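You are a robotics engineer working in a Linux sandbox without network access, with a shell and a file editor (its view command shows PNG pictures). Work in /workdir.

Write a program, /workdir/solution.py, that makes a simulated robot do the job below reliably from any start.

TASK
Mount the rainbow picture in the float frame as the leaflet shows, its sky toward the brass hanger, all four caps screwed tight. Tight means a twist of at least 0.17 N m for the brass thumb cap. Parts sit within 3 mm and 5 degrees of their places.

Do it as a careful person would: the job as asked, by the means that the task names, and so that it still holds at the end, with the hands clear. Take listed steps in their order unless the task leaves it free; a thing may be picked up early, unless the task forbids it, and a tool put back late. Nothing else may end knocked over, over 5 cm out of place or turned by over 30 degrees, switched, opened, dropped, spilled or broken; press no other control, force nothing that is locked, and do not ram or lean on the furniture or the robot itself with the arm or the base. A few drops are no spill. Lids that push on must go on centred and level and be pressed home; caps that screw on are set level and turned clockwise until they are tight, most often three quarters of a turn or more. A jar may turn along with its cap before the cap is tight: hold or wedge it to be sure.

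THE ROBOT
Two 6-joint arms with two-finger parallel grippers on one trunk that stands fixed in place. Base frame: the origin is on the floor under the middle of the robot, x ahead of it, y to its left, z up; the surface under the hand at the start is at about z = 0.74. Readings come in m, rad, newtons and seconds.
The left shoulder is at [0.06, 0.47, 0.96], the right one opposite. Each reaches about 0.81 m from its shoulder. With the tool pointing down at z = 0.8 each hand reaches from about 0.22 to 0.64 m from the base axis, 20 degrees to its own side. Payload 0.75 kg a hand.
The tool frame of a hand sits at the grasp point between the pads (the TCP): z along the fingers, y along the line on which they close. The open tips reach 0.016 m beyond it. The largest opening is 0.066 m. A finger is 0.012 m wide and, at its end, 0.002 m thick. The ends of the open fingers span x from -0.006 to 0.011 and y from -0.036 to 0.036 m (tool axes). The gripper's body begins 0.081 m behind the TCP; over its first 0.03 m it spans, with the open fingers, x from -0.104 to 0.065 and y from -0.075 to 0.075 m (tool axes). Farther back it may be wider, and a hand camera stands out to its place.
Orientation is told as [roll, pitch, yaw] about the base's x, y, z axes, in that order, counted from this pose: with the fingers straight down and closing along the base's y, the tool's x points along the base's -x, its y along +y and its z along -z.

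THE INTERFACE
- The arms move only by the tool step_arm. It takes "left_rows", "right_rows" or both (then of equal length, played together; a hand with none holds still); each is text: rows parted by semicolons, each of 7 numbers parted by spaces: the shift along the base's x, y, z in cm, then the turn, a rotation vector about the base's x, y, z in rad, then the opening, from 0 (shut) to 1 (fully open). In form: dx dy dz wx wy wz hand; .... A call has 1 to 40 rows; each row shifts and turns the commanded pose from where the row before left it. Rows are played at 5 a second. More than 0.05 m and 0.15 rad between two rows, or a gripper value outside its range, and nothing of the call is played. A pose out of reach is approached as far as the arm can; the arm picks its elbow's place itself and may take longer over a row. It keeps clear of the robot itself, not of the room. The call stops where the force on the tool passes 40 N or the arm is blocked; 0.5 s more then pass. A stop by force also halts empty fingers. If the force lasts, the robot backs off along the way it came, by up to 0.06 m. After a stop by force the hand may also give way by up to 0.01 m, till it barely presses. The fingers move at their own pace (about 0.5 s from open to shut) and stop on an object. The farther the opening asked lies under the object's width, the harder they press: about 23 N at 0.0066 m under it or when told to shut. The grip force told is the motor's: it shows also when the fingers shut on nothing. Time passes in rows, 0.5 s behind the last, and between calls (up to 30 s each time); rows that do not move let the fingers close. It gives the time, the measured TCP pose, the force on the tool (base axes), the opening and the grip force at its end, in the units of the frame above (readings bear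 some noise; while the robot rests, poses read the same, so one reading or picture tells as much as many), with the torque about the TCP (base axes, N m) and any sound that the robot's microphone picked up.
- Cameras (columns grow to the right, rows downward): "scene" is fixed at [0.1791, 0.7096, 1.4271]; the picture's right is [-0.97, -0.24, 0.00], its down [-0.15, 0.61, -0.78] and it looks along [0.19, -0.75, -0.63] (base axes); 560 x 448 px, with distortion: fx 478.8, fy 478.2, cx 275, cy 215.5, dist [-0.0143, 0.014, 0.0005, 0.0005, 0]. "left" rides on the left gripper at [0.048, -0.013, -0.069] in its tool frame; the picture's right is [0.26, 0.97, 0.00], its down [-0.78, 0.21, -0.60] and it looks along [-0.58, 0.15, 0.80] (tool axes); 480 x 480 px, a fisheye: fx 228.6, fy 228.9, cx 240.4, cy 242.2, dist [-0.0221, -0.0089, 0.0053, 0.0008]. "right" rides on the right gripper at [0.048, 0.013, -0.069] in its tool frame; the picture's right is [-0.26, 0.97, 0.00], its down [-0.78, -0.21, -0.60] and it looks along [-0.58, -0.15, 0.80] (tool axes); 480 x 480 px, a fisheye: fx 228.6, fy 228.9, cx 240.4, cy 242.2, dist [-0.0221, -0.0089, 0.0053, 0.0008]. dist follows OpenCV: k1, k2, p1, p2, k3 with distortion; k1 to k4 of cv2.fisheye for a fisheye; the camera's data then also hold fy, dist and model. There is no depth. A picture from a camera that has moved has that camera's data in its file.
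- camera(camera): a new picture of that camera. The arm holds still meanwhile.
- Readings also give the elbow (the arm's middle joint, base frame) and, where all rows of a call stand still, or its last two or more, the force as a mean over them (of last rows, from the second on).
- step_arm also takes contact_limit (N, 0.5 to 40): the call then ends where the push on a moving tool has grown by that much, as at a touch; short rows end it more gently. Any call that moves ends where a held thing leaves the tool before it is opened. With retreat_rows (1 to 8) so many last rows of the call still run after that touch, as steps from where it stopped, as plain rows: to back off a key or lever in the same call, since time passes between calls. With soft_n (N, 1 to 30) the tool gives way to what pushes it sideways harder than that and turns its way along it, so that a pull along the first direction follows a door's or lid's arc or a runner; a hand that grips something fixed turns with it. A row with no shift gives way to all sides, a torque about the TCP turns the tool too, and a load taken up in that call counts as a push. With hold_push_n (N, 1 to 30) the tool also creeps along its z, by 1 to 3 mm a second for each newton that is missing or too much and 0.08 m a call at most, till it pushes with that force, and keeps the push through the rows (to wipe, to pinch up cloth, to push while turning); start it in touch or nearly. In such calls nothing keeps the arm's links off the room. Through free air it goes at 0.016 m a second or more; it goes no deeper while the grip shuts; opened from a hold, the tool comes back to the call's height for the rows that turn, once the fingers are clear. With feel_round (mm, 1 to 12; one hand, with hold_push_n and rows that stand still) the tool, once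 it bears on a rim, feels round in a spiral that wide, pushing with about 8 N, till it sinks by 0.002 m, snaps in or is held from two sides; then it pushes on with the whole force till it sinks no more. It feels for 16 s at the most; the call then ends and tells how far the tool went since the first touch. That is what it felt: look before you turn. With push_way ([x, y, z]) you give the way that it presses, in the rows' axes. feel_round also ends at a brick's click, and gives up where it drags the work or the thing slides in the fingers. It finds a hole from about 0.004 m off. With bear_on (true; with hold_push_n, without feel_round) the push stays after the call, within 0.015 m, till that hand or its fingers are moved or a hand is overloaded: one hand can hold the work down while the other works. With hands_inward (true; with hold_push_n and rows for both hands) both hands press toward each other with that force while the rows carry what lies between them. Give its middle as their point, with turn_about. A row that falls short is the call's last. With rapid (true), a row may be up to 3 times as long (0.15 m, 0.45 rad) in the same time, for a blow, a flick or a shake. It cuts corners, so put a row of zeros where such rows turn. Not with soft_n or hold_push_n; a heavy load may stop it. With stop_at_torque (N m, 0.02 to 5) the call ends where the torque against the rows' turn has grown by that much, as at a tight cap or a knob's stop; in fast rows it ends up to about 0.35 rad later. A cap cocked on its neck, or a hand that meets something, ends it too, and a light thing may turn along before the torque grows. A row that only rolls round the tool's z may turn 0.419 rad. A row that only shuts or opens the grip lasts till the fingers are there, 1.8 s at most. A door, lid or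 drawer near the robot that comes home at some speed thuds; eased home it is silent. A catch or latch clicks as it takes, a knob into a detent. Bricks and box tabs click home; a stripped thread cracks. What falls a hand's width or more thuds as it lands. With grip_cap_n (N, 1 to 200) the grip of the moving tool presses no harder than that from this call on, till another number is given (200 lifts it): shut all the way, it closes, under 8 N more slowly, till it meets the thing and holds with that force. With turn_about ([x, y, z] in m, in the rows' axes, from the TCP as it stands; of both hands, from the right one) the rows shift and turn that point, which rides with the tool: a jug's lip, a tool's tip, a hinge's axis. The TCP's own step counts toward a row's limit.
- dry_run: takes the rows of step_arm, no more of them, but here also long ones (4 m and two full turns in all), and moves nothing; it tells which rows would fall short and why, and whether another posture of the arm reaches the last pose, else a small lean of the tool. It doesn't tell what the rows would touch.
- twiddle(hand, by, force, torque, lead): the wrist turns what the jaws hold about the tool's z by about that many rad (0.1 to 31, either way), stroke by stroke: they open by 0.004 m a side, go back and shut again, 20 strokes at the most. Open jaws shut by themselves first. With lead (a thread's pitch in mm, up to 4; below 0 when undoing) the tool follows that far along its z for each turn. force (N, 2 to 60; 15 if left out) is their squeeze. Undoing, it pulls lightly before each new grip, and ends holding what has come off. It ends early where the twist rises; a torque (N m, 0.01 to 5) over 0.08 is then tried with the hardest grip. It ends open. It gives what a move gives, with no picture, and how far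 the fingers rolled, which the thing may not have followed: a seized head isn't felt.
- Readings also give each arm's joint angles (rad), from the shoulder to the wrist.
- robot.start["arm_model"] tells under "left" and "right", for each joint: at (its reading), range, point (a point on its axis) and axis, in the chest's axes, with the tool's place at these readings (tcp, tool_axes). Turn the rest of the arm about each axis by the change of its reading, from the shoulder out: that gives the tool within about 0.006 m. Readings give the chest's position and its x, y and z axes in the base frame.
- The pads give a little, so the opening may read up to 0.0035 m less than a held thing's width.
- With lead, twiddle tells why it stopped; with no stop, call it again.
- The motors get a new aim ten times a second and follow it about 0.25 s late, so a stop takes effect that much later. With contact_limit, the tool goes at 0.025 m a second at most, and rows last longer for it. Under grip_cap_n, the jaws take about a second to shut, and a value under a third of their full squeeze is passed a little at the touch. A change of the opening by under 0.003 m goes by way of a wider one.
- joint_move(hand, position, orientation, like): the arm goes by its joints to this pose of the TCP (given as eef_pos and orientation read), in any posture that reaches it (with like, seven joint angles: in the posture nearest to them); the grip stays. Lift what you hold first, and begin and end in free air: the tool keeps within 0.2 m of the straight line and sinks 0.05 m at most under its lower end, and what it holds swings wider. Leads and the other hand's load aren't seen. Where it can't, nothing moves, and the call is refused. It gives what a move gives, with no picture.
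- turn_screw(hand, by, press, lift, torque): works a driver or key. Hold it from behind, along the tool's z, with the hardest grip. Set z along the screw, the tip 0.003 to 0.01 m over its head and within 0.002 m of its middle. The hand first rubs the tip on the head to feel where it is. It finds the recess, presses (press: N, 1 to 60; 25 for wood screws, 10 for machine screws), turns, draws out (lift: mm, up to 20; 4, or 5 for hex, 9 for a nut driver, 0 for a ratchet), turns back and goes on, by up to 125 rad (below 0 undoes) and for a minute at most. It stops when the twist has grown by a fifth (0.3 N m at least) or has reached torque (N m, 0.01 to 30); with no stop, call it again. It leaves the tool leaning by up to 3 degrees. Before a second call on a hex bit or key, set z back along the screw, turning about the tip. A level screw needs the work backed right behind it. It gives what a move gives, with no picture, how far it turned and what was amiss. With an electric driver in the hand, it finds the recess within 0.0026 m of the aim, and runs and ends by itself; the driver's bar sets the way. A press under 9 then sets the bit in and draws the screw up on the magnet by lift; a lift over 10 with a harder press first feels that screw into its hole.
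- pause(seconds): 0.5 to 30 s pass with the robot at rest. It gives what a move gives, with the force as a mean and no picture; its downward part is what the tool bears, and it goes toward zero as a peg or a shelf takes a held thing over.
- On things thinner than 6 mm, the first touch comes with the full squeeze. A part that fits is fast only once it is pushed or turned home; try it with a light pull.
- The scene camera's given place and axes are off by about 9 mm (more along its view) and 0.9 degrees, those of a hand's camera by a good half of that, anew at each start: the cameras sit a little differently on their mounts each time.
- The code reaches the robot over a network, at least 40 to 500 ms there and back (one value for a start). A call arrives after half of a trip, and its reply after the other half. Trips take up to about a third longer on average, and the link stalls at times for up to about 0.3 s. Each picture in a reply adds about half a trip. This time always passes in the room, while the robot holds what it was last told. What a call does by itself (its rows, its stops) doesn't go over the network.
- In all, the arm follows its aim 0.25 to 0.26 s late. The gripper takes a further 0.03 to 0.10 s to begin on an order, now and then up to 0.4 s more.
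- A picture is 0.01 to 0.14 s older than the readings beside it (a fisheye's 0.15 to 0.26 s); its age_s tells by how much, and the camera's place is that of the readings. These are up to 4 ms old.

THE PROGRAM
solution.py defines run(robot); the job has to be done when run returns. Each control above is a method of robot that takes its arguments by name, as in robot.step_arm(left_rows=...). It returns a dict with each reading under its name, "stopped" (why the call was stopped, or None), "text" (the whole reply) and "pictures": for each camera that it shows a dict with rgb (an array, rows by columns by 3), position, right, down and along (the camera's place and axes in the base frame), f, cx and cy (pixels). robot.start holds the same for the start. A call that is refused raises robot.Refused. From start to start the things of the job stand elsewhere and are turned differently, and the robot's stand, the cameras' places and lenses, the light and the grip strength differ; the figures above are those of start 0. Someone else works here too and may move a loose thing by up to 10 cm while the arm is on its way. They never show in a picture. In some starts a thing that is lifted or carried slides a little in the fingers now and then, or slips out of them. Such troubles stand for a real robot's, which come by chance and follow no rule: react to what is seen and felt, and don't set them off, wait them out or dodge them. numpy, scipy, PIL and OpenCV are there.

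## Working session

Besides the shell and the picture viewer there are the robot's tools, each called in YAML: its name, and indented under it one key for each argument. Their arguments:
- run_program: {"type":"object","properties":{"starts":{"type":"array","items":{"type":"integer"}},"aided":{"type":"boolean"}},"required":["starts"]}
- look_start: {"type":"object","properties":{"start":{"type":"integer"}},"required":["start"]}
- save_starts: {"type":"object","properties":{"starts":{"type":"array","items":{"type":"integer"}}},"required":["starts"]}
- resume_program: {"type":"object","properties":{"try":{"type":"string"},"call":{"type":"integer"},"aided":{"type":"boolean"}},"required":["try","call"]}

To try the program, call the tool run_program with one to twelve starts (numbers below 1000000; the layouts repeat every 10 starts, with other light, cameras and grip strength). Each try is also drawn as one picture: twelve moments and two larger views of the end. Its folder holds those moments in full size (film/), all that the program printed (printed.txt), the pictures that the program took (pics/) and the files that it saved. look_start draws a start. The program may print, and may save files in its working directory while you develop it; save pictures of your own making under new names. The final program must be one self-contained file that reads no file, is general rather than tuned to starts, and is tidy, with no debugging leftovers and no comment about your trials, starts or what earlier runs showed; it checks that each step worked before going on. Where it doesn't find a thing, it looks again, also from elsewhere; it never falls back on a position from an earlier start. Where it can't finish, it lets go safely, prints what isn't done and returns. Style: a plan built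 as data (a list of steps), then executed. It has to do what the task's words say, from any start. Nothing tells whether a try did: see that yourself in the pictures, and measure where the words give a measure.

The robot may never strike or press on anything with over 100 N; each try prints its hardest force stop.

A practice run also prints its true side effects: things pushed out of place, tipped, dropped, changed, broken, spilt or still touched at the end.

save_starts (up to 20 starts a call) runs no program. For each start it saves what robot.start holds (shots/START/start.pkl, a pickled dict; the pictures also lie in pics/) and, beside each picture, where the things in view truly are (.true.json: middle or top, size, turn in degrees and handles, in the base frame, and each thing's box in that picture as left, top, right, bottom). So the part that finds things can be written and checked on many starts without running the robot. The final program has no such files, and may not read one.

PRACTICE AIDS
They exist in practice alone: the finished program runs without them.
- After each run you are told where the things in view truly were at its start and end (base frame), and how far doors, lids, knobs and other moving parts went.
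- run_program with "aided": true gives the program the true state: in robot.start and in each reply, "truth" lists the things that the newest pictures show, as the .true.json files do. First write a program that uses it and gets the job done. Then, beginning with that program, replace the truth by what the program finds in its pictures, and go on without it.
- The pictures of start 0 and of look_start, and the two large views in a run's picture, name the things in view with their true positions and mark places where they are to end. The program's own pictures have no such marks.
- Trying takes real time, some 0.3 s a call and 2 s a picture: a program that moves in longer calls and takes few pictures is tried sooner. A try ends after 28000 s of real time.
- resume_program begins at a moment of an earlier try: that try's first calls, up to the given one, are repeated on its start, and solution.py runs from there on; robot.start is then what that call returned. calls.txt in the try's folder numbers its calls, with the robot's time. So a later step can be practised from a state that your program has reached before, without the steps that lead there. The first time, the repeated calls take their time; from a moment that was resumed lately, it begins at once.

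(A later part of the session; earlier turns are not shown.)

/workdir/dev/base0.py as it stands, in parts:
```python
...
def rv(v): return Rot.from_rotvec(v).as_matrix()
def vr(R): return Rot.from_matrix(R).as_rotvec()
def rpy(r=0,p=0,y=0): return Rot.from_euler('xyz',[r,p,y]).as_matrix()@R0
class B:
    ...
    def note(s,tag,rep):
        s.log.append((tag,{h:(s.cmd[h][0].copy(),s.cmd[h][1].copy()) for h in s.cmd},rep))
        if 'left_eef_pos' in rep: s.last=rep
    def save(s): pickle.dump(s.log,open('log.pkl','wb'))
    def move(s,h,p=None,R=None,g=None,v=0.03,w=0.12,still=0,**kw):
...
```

View /workdir/dev/a.png

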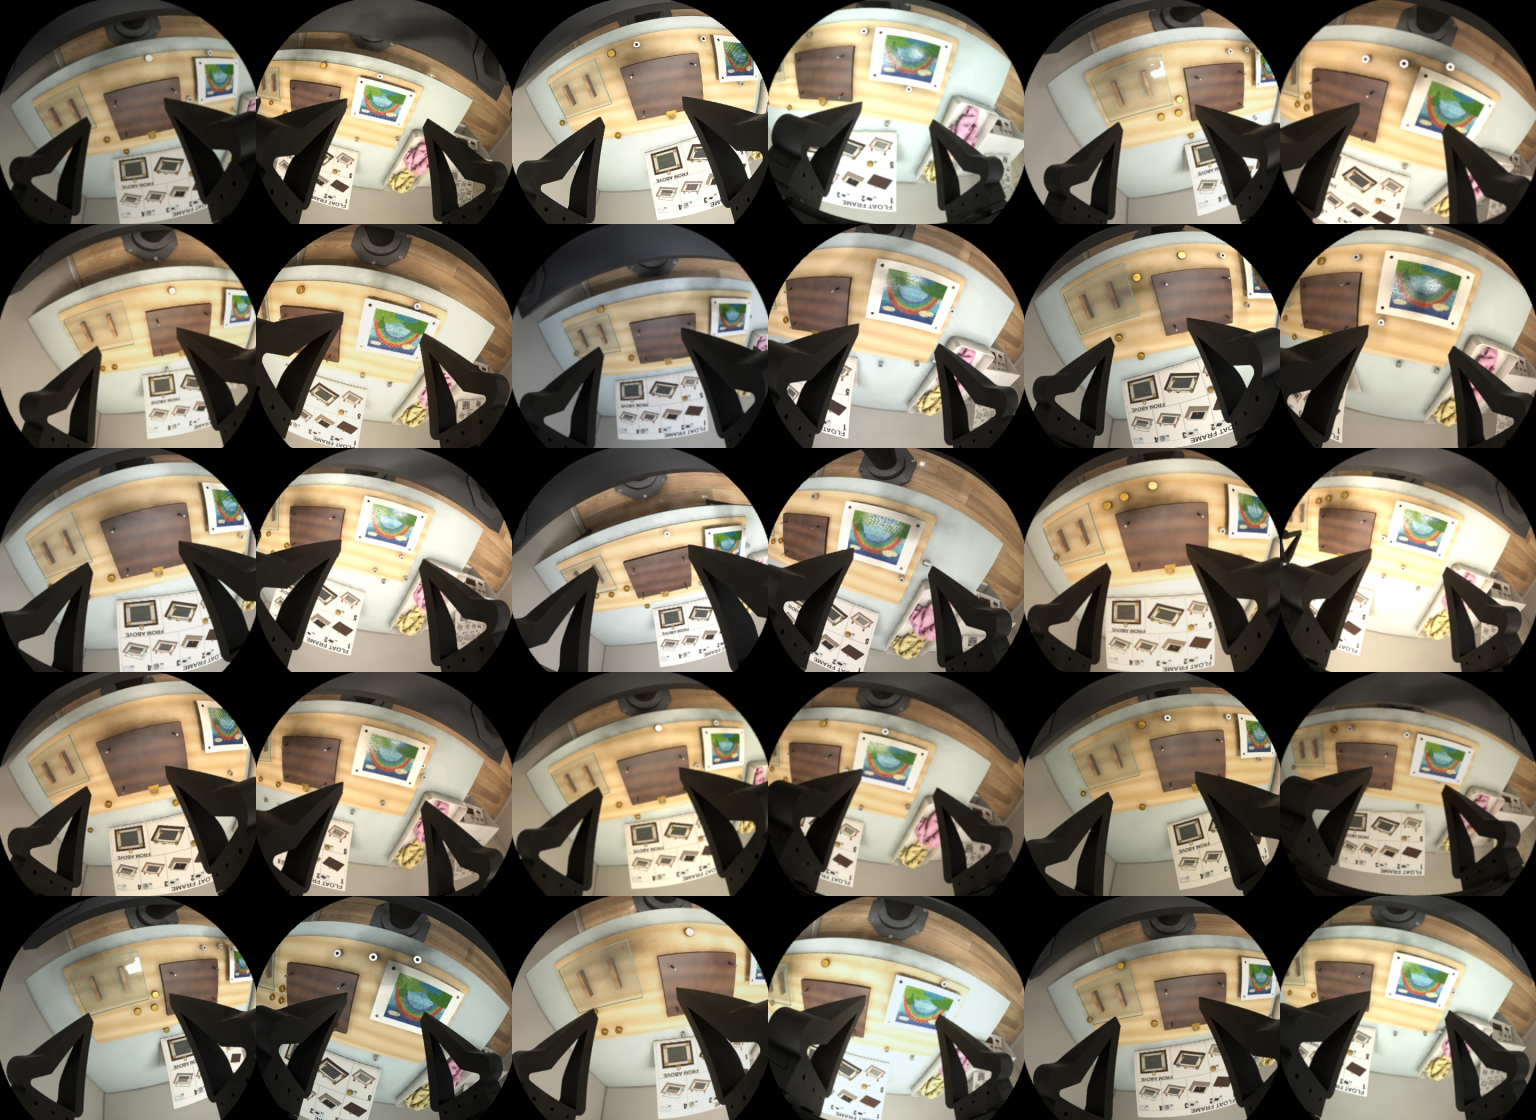

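```bash
cd /workdir/dev; cat > kin0.py <<'E'
import numpy as np
SIDE={'left':-1.,'right':1.}
UP,BEND,FORE,HAND=np.hypot(.3,.05955),np.arctan2(.05955,.3),.3,.1998
def Rz(a): c,s=np.cos(a),np.sin(a); return np.array([[c,-s,0],[s,c,0],[0,0,1.]])
def Ry(a): c,s=np.cos(a),np.sin(a); return np.array([[c,0,s],[0,1.,0],[-s,0,c]])
def Rx(a): c,s=np.cos(a),np.sin(a); return np.array([[1.,0,0],[0,c,-s],[0,s,c]])
def sh(h): return np.array([.06,-.47*SIDE[h],.96])
def fk(h,q,jac=False):
    s=SIDE[h]; A=Rz(s*q[0]); e=sh(h)+A@Ry(q[1]+BEND)[:,2]*UP; F=A@Ry(q[1]+q[2]); w=e+F[:,2]*FORE
    G=F@Rz(s*q[3]); R=G@Ry(q[4])@Rz(s*q[5]); p=w+R[:,2]*HAND
    if not jac: return p,R
    ax=np.array([[0,0,s],A[:,1],A[:,1],s*F[:,2],G[:,1],s*R[:,2]]); pt=np.array([sh(h),sh(h),e,w,w,w])
    return p,R,np.vstack([np.cross(ax,p-pt).T,ax.T])
def wrap(a): return (a+np.pi)%(2*np.pi)-np.pi
def ik(h,p,R,near=None):
    s=SIDE[h]; w=p-R[:,2]*HAND-sh(h); d=np.linalg.norm(w); az=np.arctan2(w[1],w[0])
    c=(d*d-UP**2-FORE**2)/(2*UP*FORE)
    if c>1: return None
    b=np.arccos(c); u=np.arctan2(np.hypot(w[0],w[1]),w[2])-np.arctan2(FORE*np.sin(b),UP+FORE*c)
    M=(Rz(az)@Ry(u+b)).T@R
    q=np.array([s*az,u-BEND,b+BEND,s*np.arctan2(M[1,2],M[0,2]),np.arccos(np.clip(M[2,2],-1,1)),s*np.arctan2(M[2,1],-M[2,0])])
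    if near is not None:
        o=q.copy(); o[3]=wrap(q[3]+np.pi); o[4]=-q[4]; o[5]=wrap(q[5]+np.pi)
        if np.abs(o-near).sum()<np.abs(q-near).sum(): q=o
    return q
def jq(rep,h): return np.delete(np.array(rep[h+'_joint angles']),2)
E
cat > an.py <<'E'
from kin0 import *
from base0 import *
np.set_printoptions(suppress=True,linewidth=200,precision=2)
log=pickle.load(open('../runs/003_start0/log.pkl','rb'))
for tag,cmd,rep in log[-18:]:
    if tag!='move':continue
    h='right'; q=jq(rep,h); p,R,J=fk(h,q,1); qi=ik(h,np.array(rep[h+'_eef_pos']),rpy(*rep[h+'_orientation'])); qc=ik(h,*cmd[h])
    print((p-rep[h+'_eef_pos'])*1e3,((qi-q)*1e3).round(1),((qi-qc)*1e3).round(1),J.T@np.r_[rep[h+'_wrist_force'],rep[h+'_ft_torque']])
E
python3 an.py
cd ..; cat dev/base0.py dev/kin0.py > solution.py; cat >> solution.py <<'E'
def run(robot):
    b=B(robot); rng=np.random.default_rng(0)
    np.set_printoptions(suppress=True,linewidth=200,precision=2)
    b.move('left',[0.35,0.25,1.0],rpy())
    h='right'
    b.move(h,[0.42,-0.1,0.87],rpy(0,0,0.3))
    q0=ik(h,*b.cmd[h])
    def go(q,**kw):
        p,R=fk(h,q); rep=b.move(h,p,R,**kw)
    seq=[0,.01,.02,.03,.04,.045,.05,.052,.054,.056,.056,.045,.035,.025,.015,.005,0,-.005,-.007,-.009,-.03,-.03,.03,.03]
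    for a in seq: go(q0+a*np.array([1,-1,1,1,1,1]))
    b.note('pause',robot.pause(seconds=3))
    for k in range(30):
        go(q0+rng.uniform(-.04,.04,6),still=k%3)
    b.note('pause',robot.pause(seconds=3))
    for g in (0.7,0.4,0.3,0.2,0.1,0.05,0.,0.3): b.move(h,g=g)
    b.save()
E
```

```text
[-0.28  0.03 -0.6 ] [-0.4 -1.5 -0.6 -0.2 -0.2 -0.2] [ 1.2 -8.9 -6.8  4.8 17.9  1.5] [-0.23  0.3  -1.15 -0.09 -0.88  0.07]
[-0.17  0.14  0.01] [-0.6  0.1 -0.1 -0.2 -0.3 -0.3] [ 1.1 -9.3 -6.4  4.8 17.8  1.3] [ 0.2  -0.13 -1.26  0.11 -0.71  0.02]
[-0.32  0.01 -0.21] [-1.  -0.5 -0.2  0.9 -0.7  0.5] [ -6.2 -34.1  -2.6  19.9  21.6  -9.8] [ 0.31 -1.31 -1.44  0.3  -0.23  0.12]
[-0.21  0.2   0.03] [-1.1  0.7 -1.   1.1  1.3 -1.2] [-12.8 -28.6  29.2  22.1   0.7 -26.8] [-0.22  0.81  3.19 -0.25  1.7  -0.1 ]
[-0.22 -0.46  0.35] [ 0.7  0.6  0.2 -0.4 -2.8  0.6] [ -3.  -21.5  38.   20.6 -11.2  -8.1] [0.38 0.98 3.68 0.21 2.48 0.11]
[ 0.1   0.01 -0.34] [ 0.1 -1.2  1.1 -0.4 -0.9 -0.5] [-12.3  14.1  14.2  35.5  -3.  -35.1] [ 0.34  0.76 -1.51 -0.01 -1.29 -0.07]
[ 0.01 -0.2  -0.39] [ 0.2 -0.7  0.3  0.1 -0.8 -0.5] [ -7.3 -11.6  28.5  28.4  -7.9 -20.8] [-0.38  1.65  4.37  0.04  3.31  0.08]
[-0.15 -0.22 -0.05] [ 0.3  0.9 -1.8 -0.3  1.   2.9] [ -7.4 -14.9   7.4  29.2   4.7 -26.9] [-0.14 -1.87 -1.44 -0.13 -0.41 -0.03]
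[-0.35  0.21 -0.34] [-0.2 -0.3 -0.8 -1.4 -0.1  2.3] [ -6.5   1.  -12.7  17.6  10.8 -11.9] [-0.22 -0.01 -2.89 -0.11 -2.02  0.09]
```

run_program:
  starts: [0,1]

```text
start 0: the program ran to its end; ended at 87 s after 66 calls; force stops 0; side effects: none; picture: runs/004_start0/film.png
truly, at the start (base frame, m): rainbow gem panel middle [0.335, 0.215, 0.776], turned -90.0 degrees; clear acrylic pane middle [0.335, -0.325, 0.775], turned -90.0 degrees; silver spacer middle [0.365, 0.343, 0.758], turned 45.0 degrees; silver spacer middle [0.578, 0.138, 0.749], turned -42.0 degrees; silver spacer middle [0.329, 0.323, 0.758], turned -176.0 degrees; silver spacer middle [0.502, 0.24, 0.758], turned -171.0 degrees; brass thumb cap middle [0.638, -0.359, 0.748], turned -149.0 degrees; brass thumb cap middle [0.582, 0.012, 0.748], turned -77.0 degrees; brass thumb cap middle [0.518, -0.214, 0.756], turned 131.0 degrees; brass thumb cap middle [0.51, -0.349, 0.756], turned 122.0 degrees; walnut frame back middle [0.417, -0.055, 0.774], turned -90.0 degrees; frame project board middle [0.395, -0.055, 0.756], turned -90.0 degrees; float frame leaflet middle [0.74, -0.06, 0.873], turned -90.0 degrees
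truly, at the end (base frame, m): rainbow gem panel middle [0.335, 0.215, 0.776], turned -90.0 degrees; clear acrylic pane middle [0.335, -0.325, 0.775], turned -90.0 degrees; silver spacer middle [0.365, 0.343, 0.758], turned 45.0 degrees; silver spacer middle [0.578, 0.138, 0.749], turned -42.0 degrees; silver spacer middle [0.329, 0.323, 0.758], turned -176.0 degrees; silver spacer middle [0.502, 0.24, 0.758], turned -171.0 degrees; brass thumb cap middle [0.582, 0.012, 0.748], turned -77.0 degrees; brass thumb cap middle [0.518, -0.214, 0.756], turned 131.0 degrees; brass thumb cap middle [0.51, -0.349, 0.756], turned 122.0 degrees; walnut frame back middle [0.417, -0.055, 0.774], turned -90.0 degrees; frame project board middle [0.395, -0.055, 0.756], turned -90.0 degrees; float frame leaflet middle [0.74, -0.06, 0.873], turned -90.0 degrees; pink t-shirt middle [0.564, 0.485, 0.776], its own corners (two of the hem, then the upper outer ends) [[0.557, 0.549, 0.745], [0.544, 0.517, 0.746], [0.582, 0.407, 0.745], [0.532, 0.563, 0.746]], the middle of its top edge [0.596, 0.545, 0.777], 20% lying open
] err mm [-2.3 -4.4 -1.5] deg [0.1 0.6 0.1] F [-6.9, -9.0, -0.3] w 0.066 0.1 None []
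right t 58.3 cmd [ 0.43 -0.12  0.86] err mm [-2.1 -0.7 -6.4] deg [ 0.6  0.9 -0.1] F [10.1, 9.1, -3.1] w 0.066 0.0 None []
right t 59.8 cmd [ 0.41 -0.11  0.86] err mm [-1.3 -1.7 -7.8] deg [-0.2  1.1  0.1] F [10.4, 10.8, -2.8] w 0.066 0.1 None []
right t 61.2 cmd [ 0.42 -0.11  0.86] err mm [-2.6 -1.6 -8.8] deg [-0.6  1.1  0.4] F [8.2, 8.5, -3.2] w 0.066 0.0 None []
right t 62.6 cmd [ 0.42 -0.08  0.89] err mm [ -3.7  -4.2 -14.1] deg [-0.8  1.9  0.2] F [1.2, -1.7, -4.6] w 0.066 0.1 None []
right t 63.9 cmd [ 0.41 -0.09  0.87] err mm [-1.3  1.1  3.7] deg [0.5 0.1 0.5] F [-2.9, -4.8, 0.9] w 0.066 0.0 None []
right t 65.3 cmd [ 0.4  -0.09  0.87] err mm [ 1.8 -2.4 -4.1] deg [ 0.2  0.5 -0.6] F [7.8, 7.6, -0.6] w 0.066 0.1 None []
right t 66.4 cmd [ 0.43 -0.09  0.86] err mm [-3.3 -4.2  0.8] deg [-0.   0.5  0.5] F [-8.8, -10.3, -0.3] w 0.066 0.1 None []
right t 67.6 cmd [ 0.44 -0.1   0.89] err mm [ -5.3  -3.  -13.5] deg [-1.   1.8  0. ] F [2.0, 3.6, -3.8] w 0.066 0.1 None []
right t 69.2 cmd [ 0.41 -0.09  0.88] err mm [-1.4 -1.2 -8.1] deg [-0.   1.1 -0.4] F [10.9, 10.9, -2.0] w 0.066 0.1 None []
right t 70.5 cmd [ 0.42 -0.11  0.84] err mm [-1.7 -0.5  5.4] deg [0.6 0.  0.7] F [-1.2, -0.8, 2.6] w 0.066 0.0 None []
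right t 71.9 cmd [ 0.41 -0.08  0.87] err mm [ -3.6  -5.9 -13.5] deg [-1.1  1.4 -0.2] F [-0.9, 0.0, -5.4] w 0.066 0.0 None []
right t 73.4 cmd [ 0.39 -0.09  0.85] err mm [ 0.9 -0.1  3.3] deg [ 0.9 -0.   0.1] F [3.2, 3.1, 2.6] w 0.066 0.1 None []
right t 78.4 cmd [ 0.39 -0.09  0.85] err mm [-0.5 -0.9  2.4] deg [0.6 0.2 0.1] F [-2.3, -2.3, 1.3] w 0.0461 0.0 None []
right t 79.7 cmd [ 0.39 -0.09  0.85] err mm [-0.3 -0.8  2.2] deg [0.6 0.2 0.1] F [1.9, 1.3, 2.5] w 0.0262 0.1 None []
right t 80.7 cmd [ 0.39 -0.09  0.85] err mm [-0.1 -0.6  2. ] deg [0.6 0.1 0.1] F [3.2, 2.9, 2.2] w 0.0196 0.1 None []
right t 81.9 cmd [ 0.39 -0.09  0.85] err mm [ 0.  -0.6  1.9] deg [0.7 0.  0.1] F [3.2, 2.9, 2.4] w 0.0127 0.0 None []
right t 83.1 cmd [ 0.39 -0.09  0.85] err mm [-1.4 -2.1  2.1] deg [0.4 0.4 0.1] F [-5.7, -6.1, 0.9] w 0.0061 0.0 None []
right t 84.6 cmd [ 0.39 -0.09  0.85] err mm [-1.6 -2.2  2.1] deg [0.2 0.5 0.1] F [-3.8, -4.7, 0.2] w 0.004 0.1 None []
right t 85.8 cmd [ 0.39 -0.09  0.85] err mm [-0.2 -0.7  1.6] deg [0.7 0.  0.1] F [2.3, 2.6, 1.2] w 0.0 18.1 None []
right t 87.1 cmd [ 0.39 -0.09  0.85] err mm [-1.4 -1.8  1.7] deg [0.3 0.5 0.1] F [-3.0, -3.0, 0.9] w 0.0201 0.1 None []

start 1: the program ran to its end; ended at 70 s after 66 calls; force stops 0; side effects: none; picture: runs/004_start1/film.png
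truly, at the start (base frame, m): rainbow gem panel middle [0.385, 0.165, 0.776], turned -90.0 degrees; clear acrylic pane middle [0.385, -0.375, 0.775], turned -90.0 degrees; silver spacer middle [0.531, 0.279, 0.758], turned 69.0 degrees; silver spacer middle [0.294, 0.132, 0.758], turned 33.0 degrees; silver spacer middle [0.441, 0.039, 0.758], turned 43.0 degrees; silver spacer middle [0.583, 0.108, 0.758], turned 76.0 degrees; brass thumb cap middle [0.295, -0.068, 0.756], turned -75.0 degrees; brass thumb cap middle [0.619, -0.219, 0.748], turned -103.0 degrees; brass thumb cap middle [0.532, -0.27, 0.756], turned -45.0 degrees; brass thumb cap middle [0.492, -0.372, 0.756], turned -10.0 degrees; walnut frame back middle [0.467, -0.105, 0.774], turned -90.0 degrees; frame project board middle [0.445, -0.105, 0.756], turned -90.0 degrees
truly, at the end (base frame, m): rainbow gem panel middle [0.385, 0.165, 0.776], turned -90.0 degrees; clear acrylic pane middle [0.385, -0.375, 0.775], turned -90.0 degrees; silver spacer middle [0.531, 0.279, 0.758], turned 69.0 degrees; silver spacer middle [0.294, 0.132, 0.758], turned 33.0 degrees; silver spacer middle [0.441, 0.039, 0.758], turned 43.0 degrees; silver spacer middle [0.583, 0.108, 0.758], turned 76.0 degrees; brass thumb cap middle [0.295, -0.068, 0.756], turned -75.0 degrees; brass thumb cap middle [0.619, -0.219, 0.748], turned -103.0 degrees; brass thumb cap middle [0.532, -0.27, 0.756], turned -45.0 degrees; brass thumb cap middle [0.492, -0.372, 0.756], turned -10.0 degrees; walnut frame back middle [0.467, -0.105, 0.774], turned -90.0 degrees; frame project board middle [0.445, -0.105, 0.756], turned -90.0 degrees; float frame leaflet middle [0.759, -0.086, 0.873], turned -94.0 degrees; pink t-shirt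 middle [0.614, 0.435, 0.776], its own corners (two of the hem, then the upper outer ends) [[0.607, 0.499, 0.745], [0.594, 0.467, 0.746], [0.633, 0.357, 0.745], [0.582, 0.513, 0.746]], the middle of its top edge [0.646, 0.494, 0.777], 20% lying open
6] deg [-0.1  0.6  0.1] F [-5.9, -7.5, -0.5] w 0.0661 0.0 None []
right t 46.0 cmd [ 0.43 -0.12  0.86] err mm [-2.4  1.2 -3.3] deg [ 0.4  0.7 -0.4] F [3.5, 3.9, 0.1] w 0.0661 0.2 None []
right t 47.2 cmd [ 0.41 -0.11  0.86] err mm [ -2.6  -2.4 -10.3] deg [-0.1  0.8  0. ] F [10.5, 9.6, -2.3] w 0.0661 0.1 None []
right t 48.4 cmd [ 0.42 -0.11  0.86] err mm [ -5.5  -1.4 -11.4] deg [-0.7  1.2  0.8] F [5.3, 6.6, -2.9] w 0.0661 0.0 None []
right t 49.3 cmd [ 0.42 -0.08  0.89] err mm [ -5.1  -5.9 -15.4] deg [-1.   1.6  0.3] F [1.5, 0.8, -3.5] w 0.0661 0.1 None []
right t 50.3 cmd [ 0.41 -0.09  0.87] err mm [-3.2  0.7  2.1] deg [ 0.9 -0.2  0.8] F [2.0, 1.5, 4.1] w 0.0661 0.0 None []
right t 51.4 cmd [ 0.4  -0.09  0.87] err mm [ 2.  -2.4 -0.2] deg [ 0.4  0.1 -0.6] F [1.1, -0.3, 1.2] w 0.0661 0.1 None []
right t 52.2 cmd [ 0.43 -0.09  0.86] err mm [-3.7 -1.9 -1.4] deg [-0.   0.4  0.8] F [-7.2, -7.6, 0.1] w 0.0661 0.0 None []
right t 53.1 cmd [ 0.44 -0.1   0.89] err mm [ -4.   -2.3 -12.7] deg [-0.5  1.4 -0.2] F [4.5, 5.6, -4.4] w 0.0661 0.0 None []
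right t 54.5 cmd [ 0.41 -0.09  0.88] err mm [ 0.7 -1.1 -8.5] deg [-0.3  1.1 -0.3] F [9.5, 10.8, -1.4] w 0.0661 0.0 None []
right t 55.5 cmd [ 0.42 -0.11  0.84] err mm [-2.4  0.6  5.1] deg [ 0.5 -0.   0.7] F [-1.3, -0.8, 3.1] w 0.0661 0.0 None []
right t 56.6 cmd [ 0.41 -0.08  0.87] err mm [ -1.9  -5.6 -14.5] deg [-1.1  1.6 -0.5] F [0.6, -1.1, -5.0] w 0.0661 0.0 None []
right t 57.8 cmd [ 0.39 -0.09  0.85] err mm [ 1.  -1.6 -0.7] deg [0.5 0.3 0.1] F [-1.0, -0.4, 1.8] w 0.0661 0.0 None []
right t 62.3 cmd [ 0.39 -0.09  0.85] err mm [ 0.3 -2.8 -1. ] deg [0.1 0.3 0.1] F [-3.9, -4.1, 0.4] w 0.0459 0.2 None []
right t 63.2 cmd [ 0.39 -0.09  0.85] err mm [-0.1 -2.4 -1. ] deg [0.3 0.5 0.1] F [-1.9, -2.2, 0.2] w 0.026 0.0 None []
right t 64.0 cmd [ 0.39 -0.09  0.85] err mm [-0.5 -3.1 -0.4] deg [-0.   0.6  0.2] F [-7.0, -8.1, 1.1] w 0.02 0.2 None []
right t 65.0 cmd [ 0.39 -0.09  0.85] err mm [ 0.9 -1.7 -1. ] deg [0.4 0.2 0.1] F [2.2, 2.6, 1.2] w 0.0128 0.1 None []
right t 65.9 cmd [ 0.39 -0.09  0.85] err mm [ 0.3 -2.5 -0.9] deg [0.1 0.4 0.3] F [-3.7, -5.1, 0.2] w 0.0062 0.1 None []
right t 67.2 cmd [ 0.39 -0.09  0.85] err mm [ 0.  -1.7 -1. ] deg [0.3 0.5 0. ] F [-0.1, 0.7, 0.2] w 0.0038 0.0 None []
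right t 68.4 cmd [ 0.39 -0.09  0.85] err mm [-0.6 -2.5 -0.8] deg [0.1 0.6 0. ] F [-4.4, -5.2, 0.8] w 0.0 26.0 None []
right t 69.8 cmd [ 0.39 -0.09  0.85] err mm [-0.1 -2.1 -0.7] deg [0.4 0.4 0. ] F [4.0, 3.7, -0.6] w 0.0199 0.1 None []
```

```bash
cd /workdir/dev; cat > an.py <<'E'
from kin0 import *
from base0 import *
import matplotlib; matplotlib.use('Agg'); import matplotlib.pyplot as plt
fig,ax=plt.subplots(6,2,figsize=(16,12))
for k in (0,1):
  log=pickle.load(open(f'../runs/004_start{k}/log.pkl','rb'))
  h='right'; Q=[];C=[]
  for tag,cmd,rep in log[1:]:
    Q.append(ik(h,np.array(rep[h+'_eef_pos']),rpy(*rep[h+'_orientation']))); C.append(ik(h,*cmd[h]))
  Q=np.array(Q);C=np.array(C)
  for j in range(6):
    ax[j,k].plot((C[:,j]-C[0,j])*1e3,'.-'); ax[j,k].plot((Q[:,j]-C[0,j])*1e3,'.-'); ax[j,k].grid()
plt.tight_layout(); plt.savefig('a.png',dpi=90)
E
python3 an.py
```

```text
Traceback (most recent call last):
  File "/workdir/dev/an.py", line 3, in <module>
    import matplotlib; matplotlib.use('Agg'); import matplotlib.pyplot as plt
    ^^^^^^^^^^^^^^^^^
ModuleNotFoundError: No module named 'matplotlib'
```

View /workdir/dev/a.png

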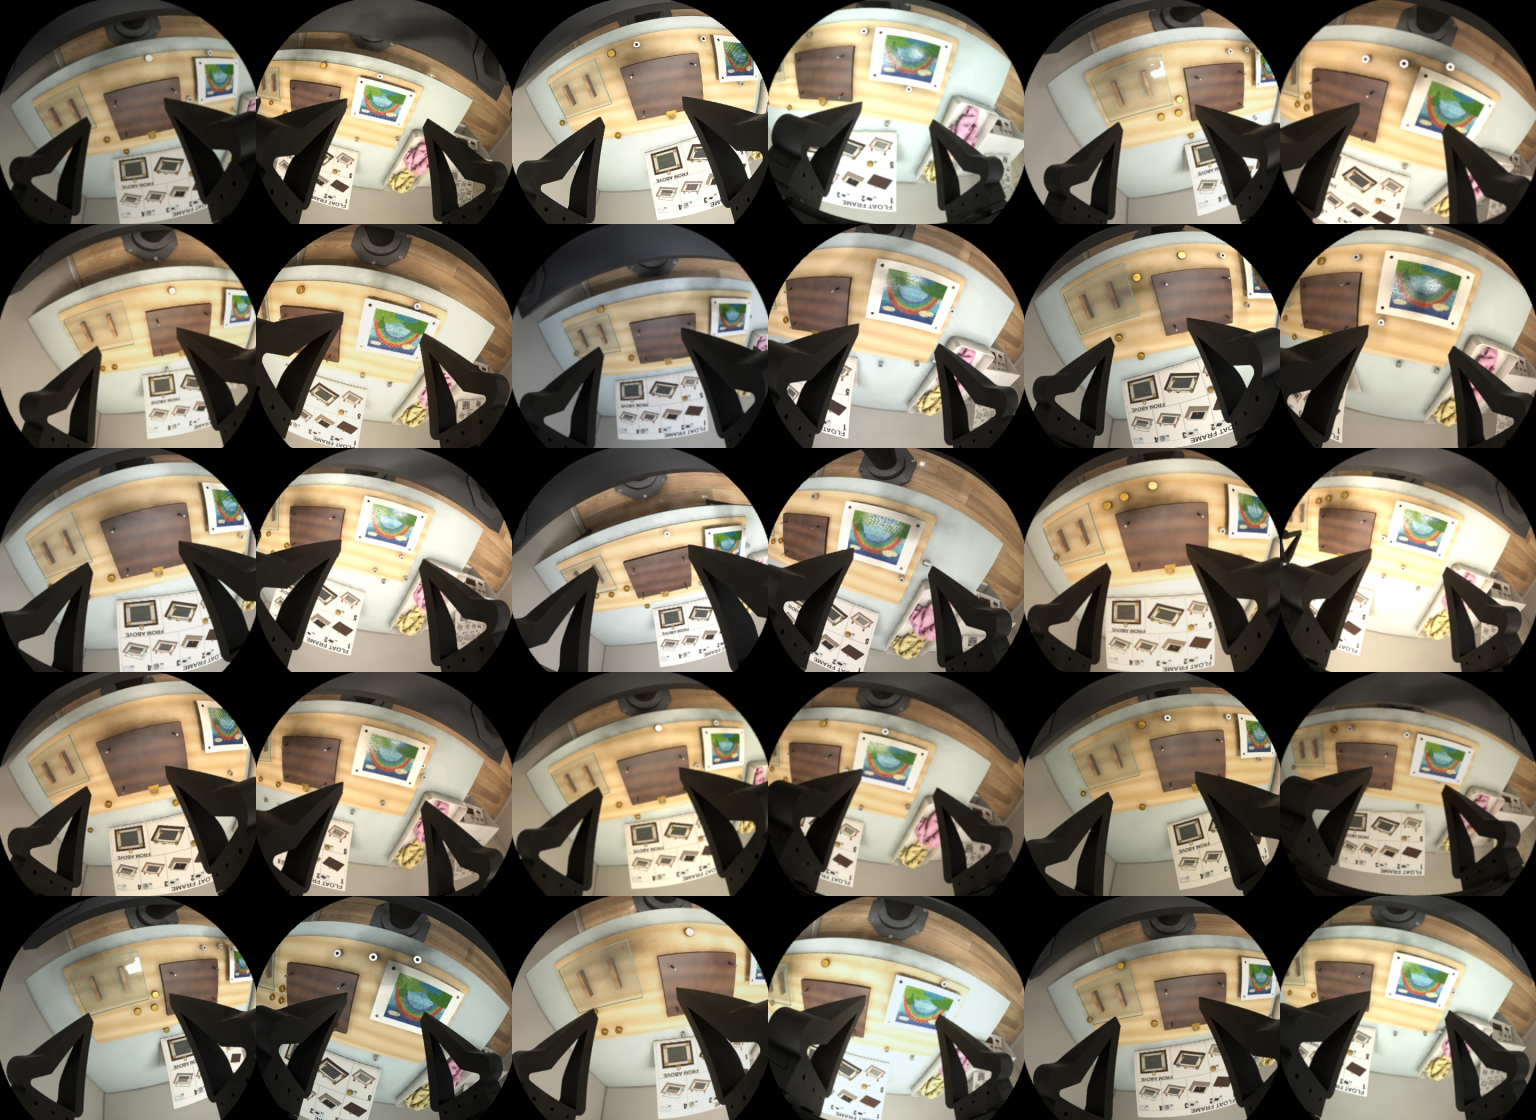

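```bash
cd /workdir/dev; pip list 2>/dev/null | tr -s ' ' | tr '\n' ';'; echo; cat > an.py <<'E'
from kin0 import *
from base0 import *
f=lambda v,n=4,d=0:''.join('%*.*f'%(n,d,x) for x in v)
for k in (0,):
  log=pickle.load(open(f'../runs/004_start{k}/log.pkl','rb'))
  h='right'; c0=ik(h,*log[1][1][h])
  for i,(tag,cmd,rep) in enumerate(log[1:]):
    if 27<i<54: continue
    q=ik(h,np.array(rep[h+'_eef_pos']),rpy(*rep[h+'_orientation'])); c=ik(h,*cmd[h]); J=fk(h,q,1)[2]
    print(tag[0],'%4.0f'%((c-c0)[0]*1e3),'q',f((q-c0)*1e3),'|e',f((c-q)*1e3),'|tau',f(-J.T@np.r_[rep[h+'_wrist_force'],rep[h+'_ft_torque']],5,1))
E
python3 an.py
```

```text
m    0 q   -5 -16  12  13  -3  -2 |e    5  16 -12 -13   3   2 |tau   0.1  0.3 -1.3  0.0 -1.2 -0.1
m   -0 q   -5 -11  13  13   2  -6 |e    5  11 -13 -13  -2   6 |tau   0.5 -0.7 -3.0  0.2 -2.1 -0.1
m   10 q   -1 -10  13  22   6  -5 |e   11   0  -3 -12   4  15 |tau   0.4  1.0  2.6  0.3  1.7  0.1
m   20 q   12 -12  27  29  16   6 |e    8  -8  -7  -9   4  14 |tau  -0.1 -0.5  1.9  0.1  1.8  0.1
m   30 q   23 -18  35  38  24  22 |e    7 -12  -5  -8   6   8 |tau   0.2  0.2  3.8  0.1  3.1  0.1
m   40 q   33 -27  44  45  34  30 |e    7 -13  -4  -5   6  10 |tau   0.2 -0.2  3.5  0.2  3.0  0.1
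m   45 q   36 -34  52  55  42  34 |e    9 -11  -7 -10   3  11 |tau   0.6 -0.8  1.6  0.3  1.8  0.0
m   50 q   42 -39  58  56  43  36 |e    8 -11  -8  -6   7  14 |tau   0.1  0.2  4.0  0.1  3.1  0.2
m   52 q   42 -44  63  60  44  44 |e   10  -8 -11  -8   8   8 |tau   0.4  0.0  2.4  0.2  2.0  0.1
m   54 q   47 -44  63  60  48  47 |e    7 -10  -9  -6   6   7 |tau   0.1  0.8  4.4 -0.0  3.1  0.1
m   56 q   47 -45  64  65  47  48 |e    9 -11  -8  -9   9   8 |tau   0.4  0.6  3.7  0.2  2.7  0.0
m   56 q   48 -47  66  63  48  49 |e    8  -9 -10  -7   8   7 |tau   0.0  0.6  3.9  0.0  2.8  0.1
m   45 q   47 -47  66  55  43  48 |e   -2   2 -21 -10   2  -3 |tau  -0.4 -1.3 -2.2 -0.2 -1.3 -0.1
m   35 q   35 -48  52  44  33  33 |e    0  13 -17  -9   2   2 |tau  -0.4 -0.5 -2.1 -0.2 -1.5 -0.1
m   25 q   25 -35  37  37  31  24 |e    0  10 -12 -12  -6   1 |tau  -0.3 -1.2 -3.9 -0.2 -2.7 -0.1
m   15 q   14 -27  33  26  18  16 |e    1  12 -18 -11  -3  -1 |tau  -0.3 -0.9 -3.7 -0.2 -2.6 -0.1
m    5 q    5 -20  25  18   7   5 |e    0  15 -20 -13  -2   0 |tau  -0.4 -0.7 -3.7 -0.3 -2.8 -0.1
m   -0 q    0 -11  14  10   0  -1 |e   -0  11 -14 -10  -0   1 |tau  -0.2  0.5 -0.3 -0.2 -0.5 -0.0
m   -5 q   -4 -10  14   8  -6  -6 |e   -1  15 -19 -13   1   1 |tau   0.2 -0.6 -2.9 -0.0 -2.2 -0.1
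m   -7 q   -8  -6  13   7  -8  -8 |e    1  13 -20 -14   1   1 |tau  -0.3 -1.6 -4.0 -0.2 -2.5 -0.1
m   -9 q   -8  -2   7   3  -6  -9 |e   -1  11 -16 -12  -3   0 |tau   0.5 -1.0 -2.9  0.1 -2.0 -0.1
m  -30 q  -32  15  -8 -14 -30 -34 |e    2  15 -22 -16  -0   4 |tau  -0.1 -0.7 -3.5 -0.2 -2.6 -0.1
m  -30 q  -32  16 -10 -15 -30 -36 |e    2  14 -20 -15   0   6 |tau   0.2 -0.6 -3.4 -0.1 -2.6 -0.1
m   30 q   28 -17  33  34  25  19 |e    2 -13  -3  -4   5  11 |tau  -0.0  0.1  3.5  0.1  2.9  0.1
m   30 q   28 -19  35  35  27  20 |e    2 -11  -5  -5   3  10 |tau  -0.1  0.5  3.8  0.1  2.9  0.1
p   30 q   28 -20  37  35  26  20 |e    2 -10  -7  -5   4  10 |tau  -0.1 -0.2  2.9  0.0  2.5  0.1
m   11 q    9 -21 -19 -21  24  22 |e    1   2 -17 -17   1  11 |tau   0.5 -2.1 -3.4  0.1 -1.8 -0.0
m    9 q    9   4  10  47  22 -44 |e   -0  14  -6 -12   4   4 |tau  -1.0  1.6  1.5 -0.4  0.4 -0.1
m   31 q   26  14  11  45 -21 -28 |e    4 -13 -24  -5   6   3 |tau  -0.3 -2.8 -1.6 -0.0 -0.1 -0.1
m   30 q   25  14  21  47  25   9 |e    5  11  -8 -10   9  11 |tau   0.1  1.8  2.1 -0.0  0.9  0.1
p   30 q   25  14  24  46  26   9 |e    5  11 -10 -10   8  11 |tau   0.1  1.2  1.5 -0.0  0.7  0.1
m   30 q   26  14  24  46  28  10 |e    4  11 -11  -9   6  10 |tau  -0.1  0.4 -0.5  0.0 -0.5  0.0
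m   30 q   26  15  23  46  28  10 |e    4  10 -10  -9   6  10 |tau   0.3  1.5  1.3 -0.0  0.4 -0.0
m   30 q   26  16  23  46  27  10 |e    4   9  -9  -9   7   9 |tau   0.2  1.4  1.8  0.0  0.7  0.1
m   30 q   27  15  25  45  25  11 |e    4  10 -11  -8   9   9 |tau   0.2  1.6  1.9 -0.0  0.7  0.0
m   30 q   26  14  27  46  32  10 |e    4  11 -14  -9   2  10 |tau  -0.1 -0.3 -2.1  0.1 -1.5  0.0
m   30 q   26  15  25  45  36  11 |e    4  10 -11  -8  -2   9 |tau   0.1 -0.4 -1.6  0.0 -1.1  0.1
m   30 q   27  15  26  45  23  11 |e    4  10 -13  -8  11   9 |tau  -0.1  1.1  1.5 -0.1  0.8  0.1
m   30 q   26  16  25  46  33  10 |e    4   9 -11 -10   1  10 |tau  -0.1  0.1 -1.0  0.1 -0.8 -0.0
```

```bash
cd /workdir
cat dev/base0.py dev/kin0.py > solution.py; cat >> solution.py <<'E'
DB=np.array([4,12,7,3,4.5,5])*1e-3
LO=np.array([-3.05,-1.81,.3,-3.0,-1.8,-3.0]); HI=np.array([3.05,1.2,2.7,3.0,2.15,3.0])
class C:
    def __init__(s,robot):
        s.r=robot; s.last=robot.start; s.log=[]; s.g={'left':1.,'right':1.}
        s.aim={h:jq(s.last,h) for h in SIDE}; s.aim={h:s.q(h) for h in SIDE}; s.s={h:np.zeros(6) for h in SIDE}
    def q(s,h): return ik(h,np.array(s.last[h+'_eef_pos']),rpy(*s.last[h+'_orientation']),jq(s.last,h))
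    def go(s,h,q,g=None,joint=False):
        if g is not None: s.g[h]=g
        q0=s.aim[h]; p0,Ra=fk(h,q0); p,R=fk(h,q); a=vr(R@Ra.T)
        n=int(max(2,np.ceil(np.linalg.norm(p-p0)/.025),np.ceil(np.linalg.norm(a)/.075)))
        n=min(n,40)
        cp,cR=fk(h,q0+DB*s.s[h]); rows=[]; qq=q0
        for i in range(1,n+1):
            t=i/n; t=.5*t+.5*(3*t*t-2*t**3)
            qn=ik(h,p0+(p-p0)*t,rv(a*t)@Ra,qq)
            if qn is None: qn=qq
            s.s[h]=np.clip(s.s[h]+(qn-qq)/.0006,-1,1); qq=qn
            np_,nR=fk(h,qn+DB*s.s[h])
            rows.append(' '.join('%.5f'%x for x in [*((np_-cp)*100),*vr(nR@cR.T),s.g[h]])); cp,cR=np_,nR
        t0=time.time()
        rep=s.r.step_arm(**{h+'_rows':';'.join(rows)}); s.last=rep
        s.log.append(dict(tag='move',h=h,q0=q0,qd=q,q=s.q(h),s=s.s[h].copy(),rep=rep,dt=time.time()-t0,n=n)); s.aim[h]=s.q(h)
    def cam(s,h):
        t0=time.time(); rep=s.r.camera(camera=h)
        s.log.append(dict(tag='cam',h=h,q=s.q(h),s=s.s[h].copy(),pic=rep['pictures'][h],truth=rep.get('truth'),rep=s.last,dt=time.time()-t0))
def run(robot):
    b=C(robot); rng=np.random.default_rng(int(robot.start['left_eef_pos'][0]*1e4))
    B0=np.array([t['centre'] for t in robot.start['truth'] if 'board' in t['name']][0])
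    park=lambda h: ik(h,np.array([.33,-.36*SIDE[h],1.03]),rpy(0,0,.3*SIDE[h]))
    try:
      for h in SIDE: b.go(h,park(h))
      for h in SIDE:
        k=0
        while k<22:
            p=B0+[rng.uniform(-.12,.1),-SIDE[h]*rng.uniform(-.1,.33),0]; p[2]=rng.uniform(.83,.87) if k%3 else rng.uniform(.87,1.)
            R=rv(np.r_[rng.uniform(-.5,.5,2),0])@rpy(0,0,.5*SIDE[h]+rng.uniform(-1.2,1.2))
            q=ik(h,p,R)
            if q is None or (q<LO).any() or (q>HI).any() or q[2]<.5 or q[4]<.5: continue
            k+=1
            b.go(h,q,g=[1,1,.6,.3][k%4]); b.go(h,q); b.cam(h)
            if k%7==1:
                for _ in range(4):
                    b.go(h,ik(h,p+rng.uniform(-.004,.004,3),R)); b.cam(h)
        b.go(h,park(h),g=1)
    finally:
        pickle.dump(dict(start=robot.start,log=b.log),open('log.pkl','wb'))
E
```

```text
(no output)
```

run_program:
  starts: [0,9,5]
  aided: true

```text
start 0: the program ran to its end; ended at 320 s after 200 calls; force stops 0; side effects: none; picture: runs/005_start0/film.png
truly, at the start (base frame, m): rainbow gem panel middle [0.335, 0.215, 0.776], turned -90.0 degrees; clear acrylic pane middle [0.335, -0.325, 0.775], turned -90.0 degrees; silver spacer middle [0.365, 0.343, 0.758], turned 45.0 degrees; silver spacer middle [0.578, 0.138, 0.749], turned -42.0 degrees; silver spacer middle [0.329, 0.323, 0.758], turned -176.0 degrees; silver spacer middle [0.502, 0.24, 0.758], turned -171.0 degrees; brass thumb cap middle [0.638, -0.359, 0.748], turned -149.0 degrees; brass thumb cap middle [0.582, 0.012, 0.748], turned -77.0 degrees; brass thumb cap middle [0.518, -0.214, 0.756], turned 131.0 degrees; brass thumb cap middle [0.51, -0.349, 0.756], turned 122.0 degrees; walnut frame back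 middle [0.417, -0.055, 0.774], turned -90.0 degrees; frame project board middle [0.395, -0.055, 0.756], turned -90.0 degrees; float frame leaflet middle [0.74, -0.06, 0.873], turned -90.0 degrees
truly, at the end (base frame, m): rainbow gem panel middle [0.335, 0.215, 0.776], turned -90.0 degrees; clear acrylic pane middle [0.335, -0.325, 0.775], turned -90.0 degrees; silver spacer middle [0.365, 0.343, 0.758], turned 45.0 degrees; silver spacer middle [0.578, 0.138, 0.749], turned -42.0 degrees; silver spacer middle [0.329, 0.323, 0.758], turned -176.0 degrees; silver spacer middle [0.502, 0.24, 0.758], turned -171.0 degrees; brass thumb cap middle [0.638, -0.359, 0.748], turned -149.0 degrees; brass thumb cap middle [0.518, -0.214, 0.756], turned 131.0 degrees; brass thumb cap middle [0.51, -0.349, 0.756], turned 122.0 degrees; pink t-shirt middle [0.564, 0.485, 0.776], its own corners (two of the hem, then the upper outer ends) [[0.557, 0.549, 0.745], [0.544, 0.517, 0.746], [0.582, 0.407, 0.745], [0.532, 0.563, 0.746]], the middle of its top edge [0.596, 0.545, 0.777], 20% lying open; walnut frame back middle [0.417, -0.055, 0.774], turned -90.0 degrees; frame project board middle [0.395, -0.055, 0.756], turned -90.0 degrees

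start 9: the program crashed; ended at 205 s after 171 calls; force stops 0; side effects: none; picture: runs/005_start9/film.png
truly, at the start (base frame, m): rainbow gem panel middle [0.335, 0.215, 0.776], turned -90.0 degrees; clear acrylic pane middle [0.335, -0.325, 0.775], turned -90.0 degrees; silver spacer middle [0.546, 0.13, 0.758], turned 84.0 degrees; silver spacer middle [0.488, 0.195, 0.758], turned -134.0 degrees; silver spacer middle [0.579, 0.284, 0.748], turned 92.0 degrees; silver spacer middle [0.393, 0.102, 0.758], turned -61.0 degrees; brass thumb cap middle [0.277, -0.137, 0.756], turned -129.0 degrees; brass thumb cap middle [0.264, -0.067, 0.756], turned -21.0 degrees; brass thumb cap middle [0.286, -0.184, 0.756], turned -66.0 degrees; brass thumb cap middle [0.379, -0.445, 0.756], turned -34.0 degrees; walnut frame back middle [0.417, -0.055, 0.774], turned -90.0 degrees; frame project board middle [0.395, -0.055, 0.756], turned -90.0 degrees; float frame leaflet middle [0.726, -0.117, 0.873], turned -95.0 degrees
truly, at the end (base frame, m): rainbow gem panel middle [0.335, 0.215, 0.776], turned -90.0 degrees; clear acrylic pane middle [0.335, -0.325, 0.775], turned -90.0 degrees; silver spacer middle [0.546, 0.13, 0.758], turned 84.0 degrees; silver spacer middle [0.488, 0.195, 0.758], turned -134.0 degrees; silver spacer middle [0.579, 0.284, 0.748], turned 92.0 degrees; silver spacer middle [0.393, 0.102, 0.758], turned -61.0 degrees; brass thumb cap middle [0.264, -0.067, 0.756], turned -21.0 degrees; brass thumb cap middle [0.286, -0.184, 0.756], turned -66.0 degrees; brass thumb cap middle [0.379, -0.445, 0.756], turned -34.0 degrees; walnut frame back middle [0.417, -0.055, 0.774], turned -90.0 degrees; frame project board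 middle [0.395, -0.055, 0.756], turned -90.0 degrees; float frame leaflet middle [0.726, -0.117, 0.873], turned -95.0 degrees; pink t-shirt middle [0.564, 0.485, 0.776], its own corners (two of the hem, then the upper outer ends) [[0.557, 0.549, 0.745], [0.544, 0.517, 0.746], [0.583, 0.407, 0.745], [0.532, 0.563, 0.746]], the middle of its top edge [0.596, 0.544, 0.777], 20% lying open
Traceback (most recent call last):
  File "solution.py", line 95, in run
    b.go(h,q,g=[1,1,.6,.3][k%4]); b.go(h,q); b.cam(h)
    ~~~~^^^^^^^^^^^^^^^^^^^^^^^^
  File "solution.py", line 76, in go
    rep=s.r.step_arm(**{h+'_rows':';'.join(rows)}); s.last=rep
Refused: row 16 steps farther than a row can; nothing moved

start 5: the program ran to its end; ended at 352 s after 200 calls; force stops 0; side effects: none; picture: runs/005_start5/film.png
truly, at the start (base frame, m): rainbow gem panel middle [0.385, 0.215, 0.776], turned -90.0 degrees; clear acrylic pane middle [0.385, -0.325, 0.775], turned -90.0 degrees; silver spacer middle [0.584, 0.367, 0.748], turned -179.0 degrees; silver spacer middle [0.644, 0.182, 0.749], turned 124.0 degrees; silver spacer middle [0.603, 0.305, 0.758], turned 30.0 degrees; silver spacer middle [0.387, 0.33, 0.758], turned 49.0 degrees; brass thumb cap middle [0.292, -0.253, 0.756], turned 24.0 degrees; brass thumb cap middle [0.515, -0.382, 0.756], turned 157.0 degrees; brass thumb cap middle [0.446, -0.447, 0.756], turned -162.0 degrees; brass thumb cap middle [0.512, -0.201, 0.756], turned -17.0 degrees; walnut frame back middle [0.467, -0.055, 0.774], turned -90.0 degrees; frame project board middle [0.445, -0.055, 0.756], turned -90.0 degrees; pink t-shirt middle [0.614, 0.485, 0.776], its own corners (two of the hem, then the upper outer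 ends) [[0.607, 0.549, 0.745], [0.594, 0.517, 0.746], [0.632, 0.407, 0.745], [0.582, 0.563, 0.746]], the middle of its top edge [0.646, 0.545, 0.777], 20% lying open
truly, at the end (base frame, m): rainbow gem panel middle [0.385, 0.215, 0.776], turned -90.0 degrees; clear acrylic pane middle [0.385, -0.325, 0.775], turned -90.0 degrees; silver spacer middle [0.584, 0.367, 0.748], turned -179.0 degrees; silver spacer middle [0.644, 0.182, 0.749], turned 124.0 degrees; silver spacer middle [0.603, 0.305, 0.758], turned 30.0 degrees; silver spacer middle [0.387, 0.33, 0.758], turned 49.0 degrees; brass thumb cap middle [0.292, -0.253, 0.756], turned 24.0 degrees; brass thumb cap middle [0.515, -0.382, 0.756], turned 157.0 degrees; brass thumb cap middle [0.446, -0.447, 0.756], turned -162.0 degrees; brass thumb cap middle [0.512, -0.201, 0.756], turned -17.0 degrees; pink t-shirt middle [0.614, 0.485, 0.776], its own corners (two of the hem, then the upper outer ends) [[0.607, 0.549, 0.745], [0.594, 0.517, 0.746], [0.632, 0.407, 0.745], [0.582, 0.563, 0.746]], the middle of its top edge [0.646, 0.545, 0.777], 20% lying open; walnut frame back middle [0.467, -0.055, 0.774], turned -90.0 degrees; frame project board middle [0.445, -0.055, 0.756], turned -90.0 degrees
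```

```bash
cd /workdir/dev; cat > an.py <<'E'
from kin0 import *
from base0 import *
import glob
np.set_printoptions(suppress=True,linewidth=200,precision=1)
for d in sorted(glob.glob('../runs/005_*')):
    L=pickle.load(open(d+'/log.pkl','rb'))['log']
    print(d,'dt cam',np.mean([e['dt'] for e in L if e['tag']=='cam']),'move',np.polyfit([e['n'] for e in L if e['tag']=='move'],[e['dt'] for e in L if e['tag']=='move'],1)*100,set(e['rep']['stopped'] for e in L))
    for h in SIDE:
      for big in (1,0):
        M=[e for e in L if e['tag']=='move' and e['h']==h and (e['n']>2)==big]
        E=np.array([e['q']-e['qd'] for e in M])*1e3; S=np.array([e['s'] for e in M]); X=np.array([fk(h,e['q'])[0]-fk(h,e['qd'])[0] for e in M])*1e3
        print(h,big,'rms q',np.sqrt((E**2).mean(0)),'over',(E*S).mean(0),'xyz',np.sqrt((X**2).mean(0)))
E
python3 an.py
```

```text
../runs/005_start0 dt cam 1.448224004946257 move [ 16.  101.4] {None}
left 1 rms q [10.6 14.  24.6 25.  27.7 25.6] over [-0.4  0.4 -7.5 -0.1  7.  12.7] xyz [1.6 1.9 5.6]
left 0 rms q [2.3 4.8 7.5 5.1 7.3 6.5] over [-0.1 -1.1  1.3  0.7  3.5 -1.3] xyz [1.1 1.  1.3]
right 1 rms q [ 9.6 17.8 26.6 23.7 29.  22.5] over [-0.6  6.  -0.8  2.6  3.5  7.8] xyz [1.9 2.3 6. ]
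right 0 rms q [2.2 4.9 7.1 3.  5.8 4.6] over [-0.8 -0.9  0.2  0.6  2.6  0.7] xyz [1.2 1.2 1.2]
../runs/005_start5 dt cam 1.5537458344509727 move [ 17.4 107.7] {None}
left 1 rms q [ 7.  30.6 51.4 24.5 33.9 27.4] over [ 1.1  9.7  2.   1.4 12.2  3.8] xyz [2.2 2.7 7.2]
left 0 rms q [2.2 6.3 8.  4.8 6.9 5.1] over [-1.1 -1.8 -0.9  0.6  3.3  0.8] xyz [1.3 1.3 2.3]
right 1 rms q [11.5 21.2 31.  25.7 35.5 22.4] over [-2.9  5.5  6.7  6.4 14.5 11. ] xyz [2.  2.3 5. ]
right 0 rms q [3.3 3.5 5.6 3.2 5.4 5.1] over [-1.9 -0.9 -1.9  0.4  3.6 -0.8] xyz [1.9 1.4 1.5]
../runs/005_start9 dt cam 1.2267459502586953 move [16.2 79.4] {None}
left 1 rms q [ 8.8 18.6 34.7 18.7 28.4 17.1] over [-3.2  1.5  8.2  0.  13.  -2.5] xyz [1.7 2.7 4.9]
left 0 rms q [2.3 5.1 8.3 4.1 7.2 5.2] over [-1.2 -0.4  1.2  0.3  4.8  0.8] xyz [1.3 1.3 1.3]
right 1 rms q [ 7.5 14.2 17.1 19.9 20.1 19.4] over [ 2.7  0.7 -2.9  3.5 -1.2 11.1] xyz [2.  2.4 5.6]
right 0 rms q [2.6 5.4 6.6 3.6 6.7 5.6] over [-2.  -0.4  0.5  0.5  3.5 -2.1] xyz [1.1 1.3 2.3]
```

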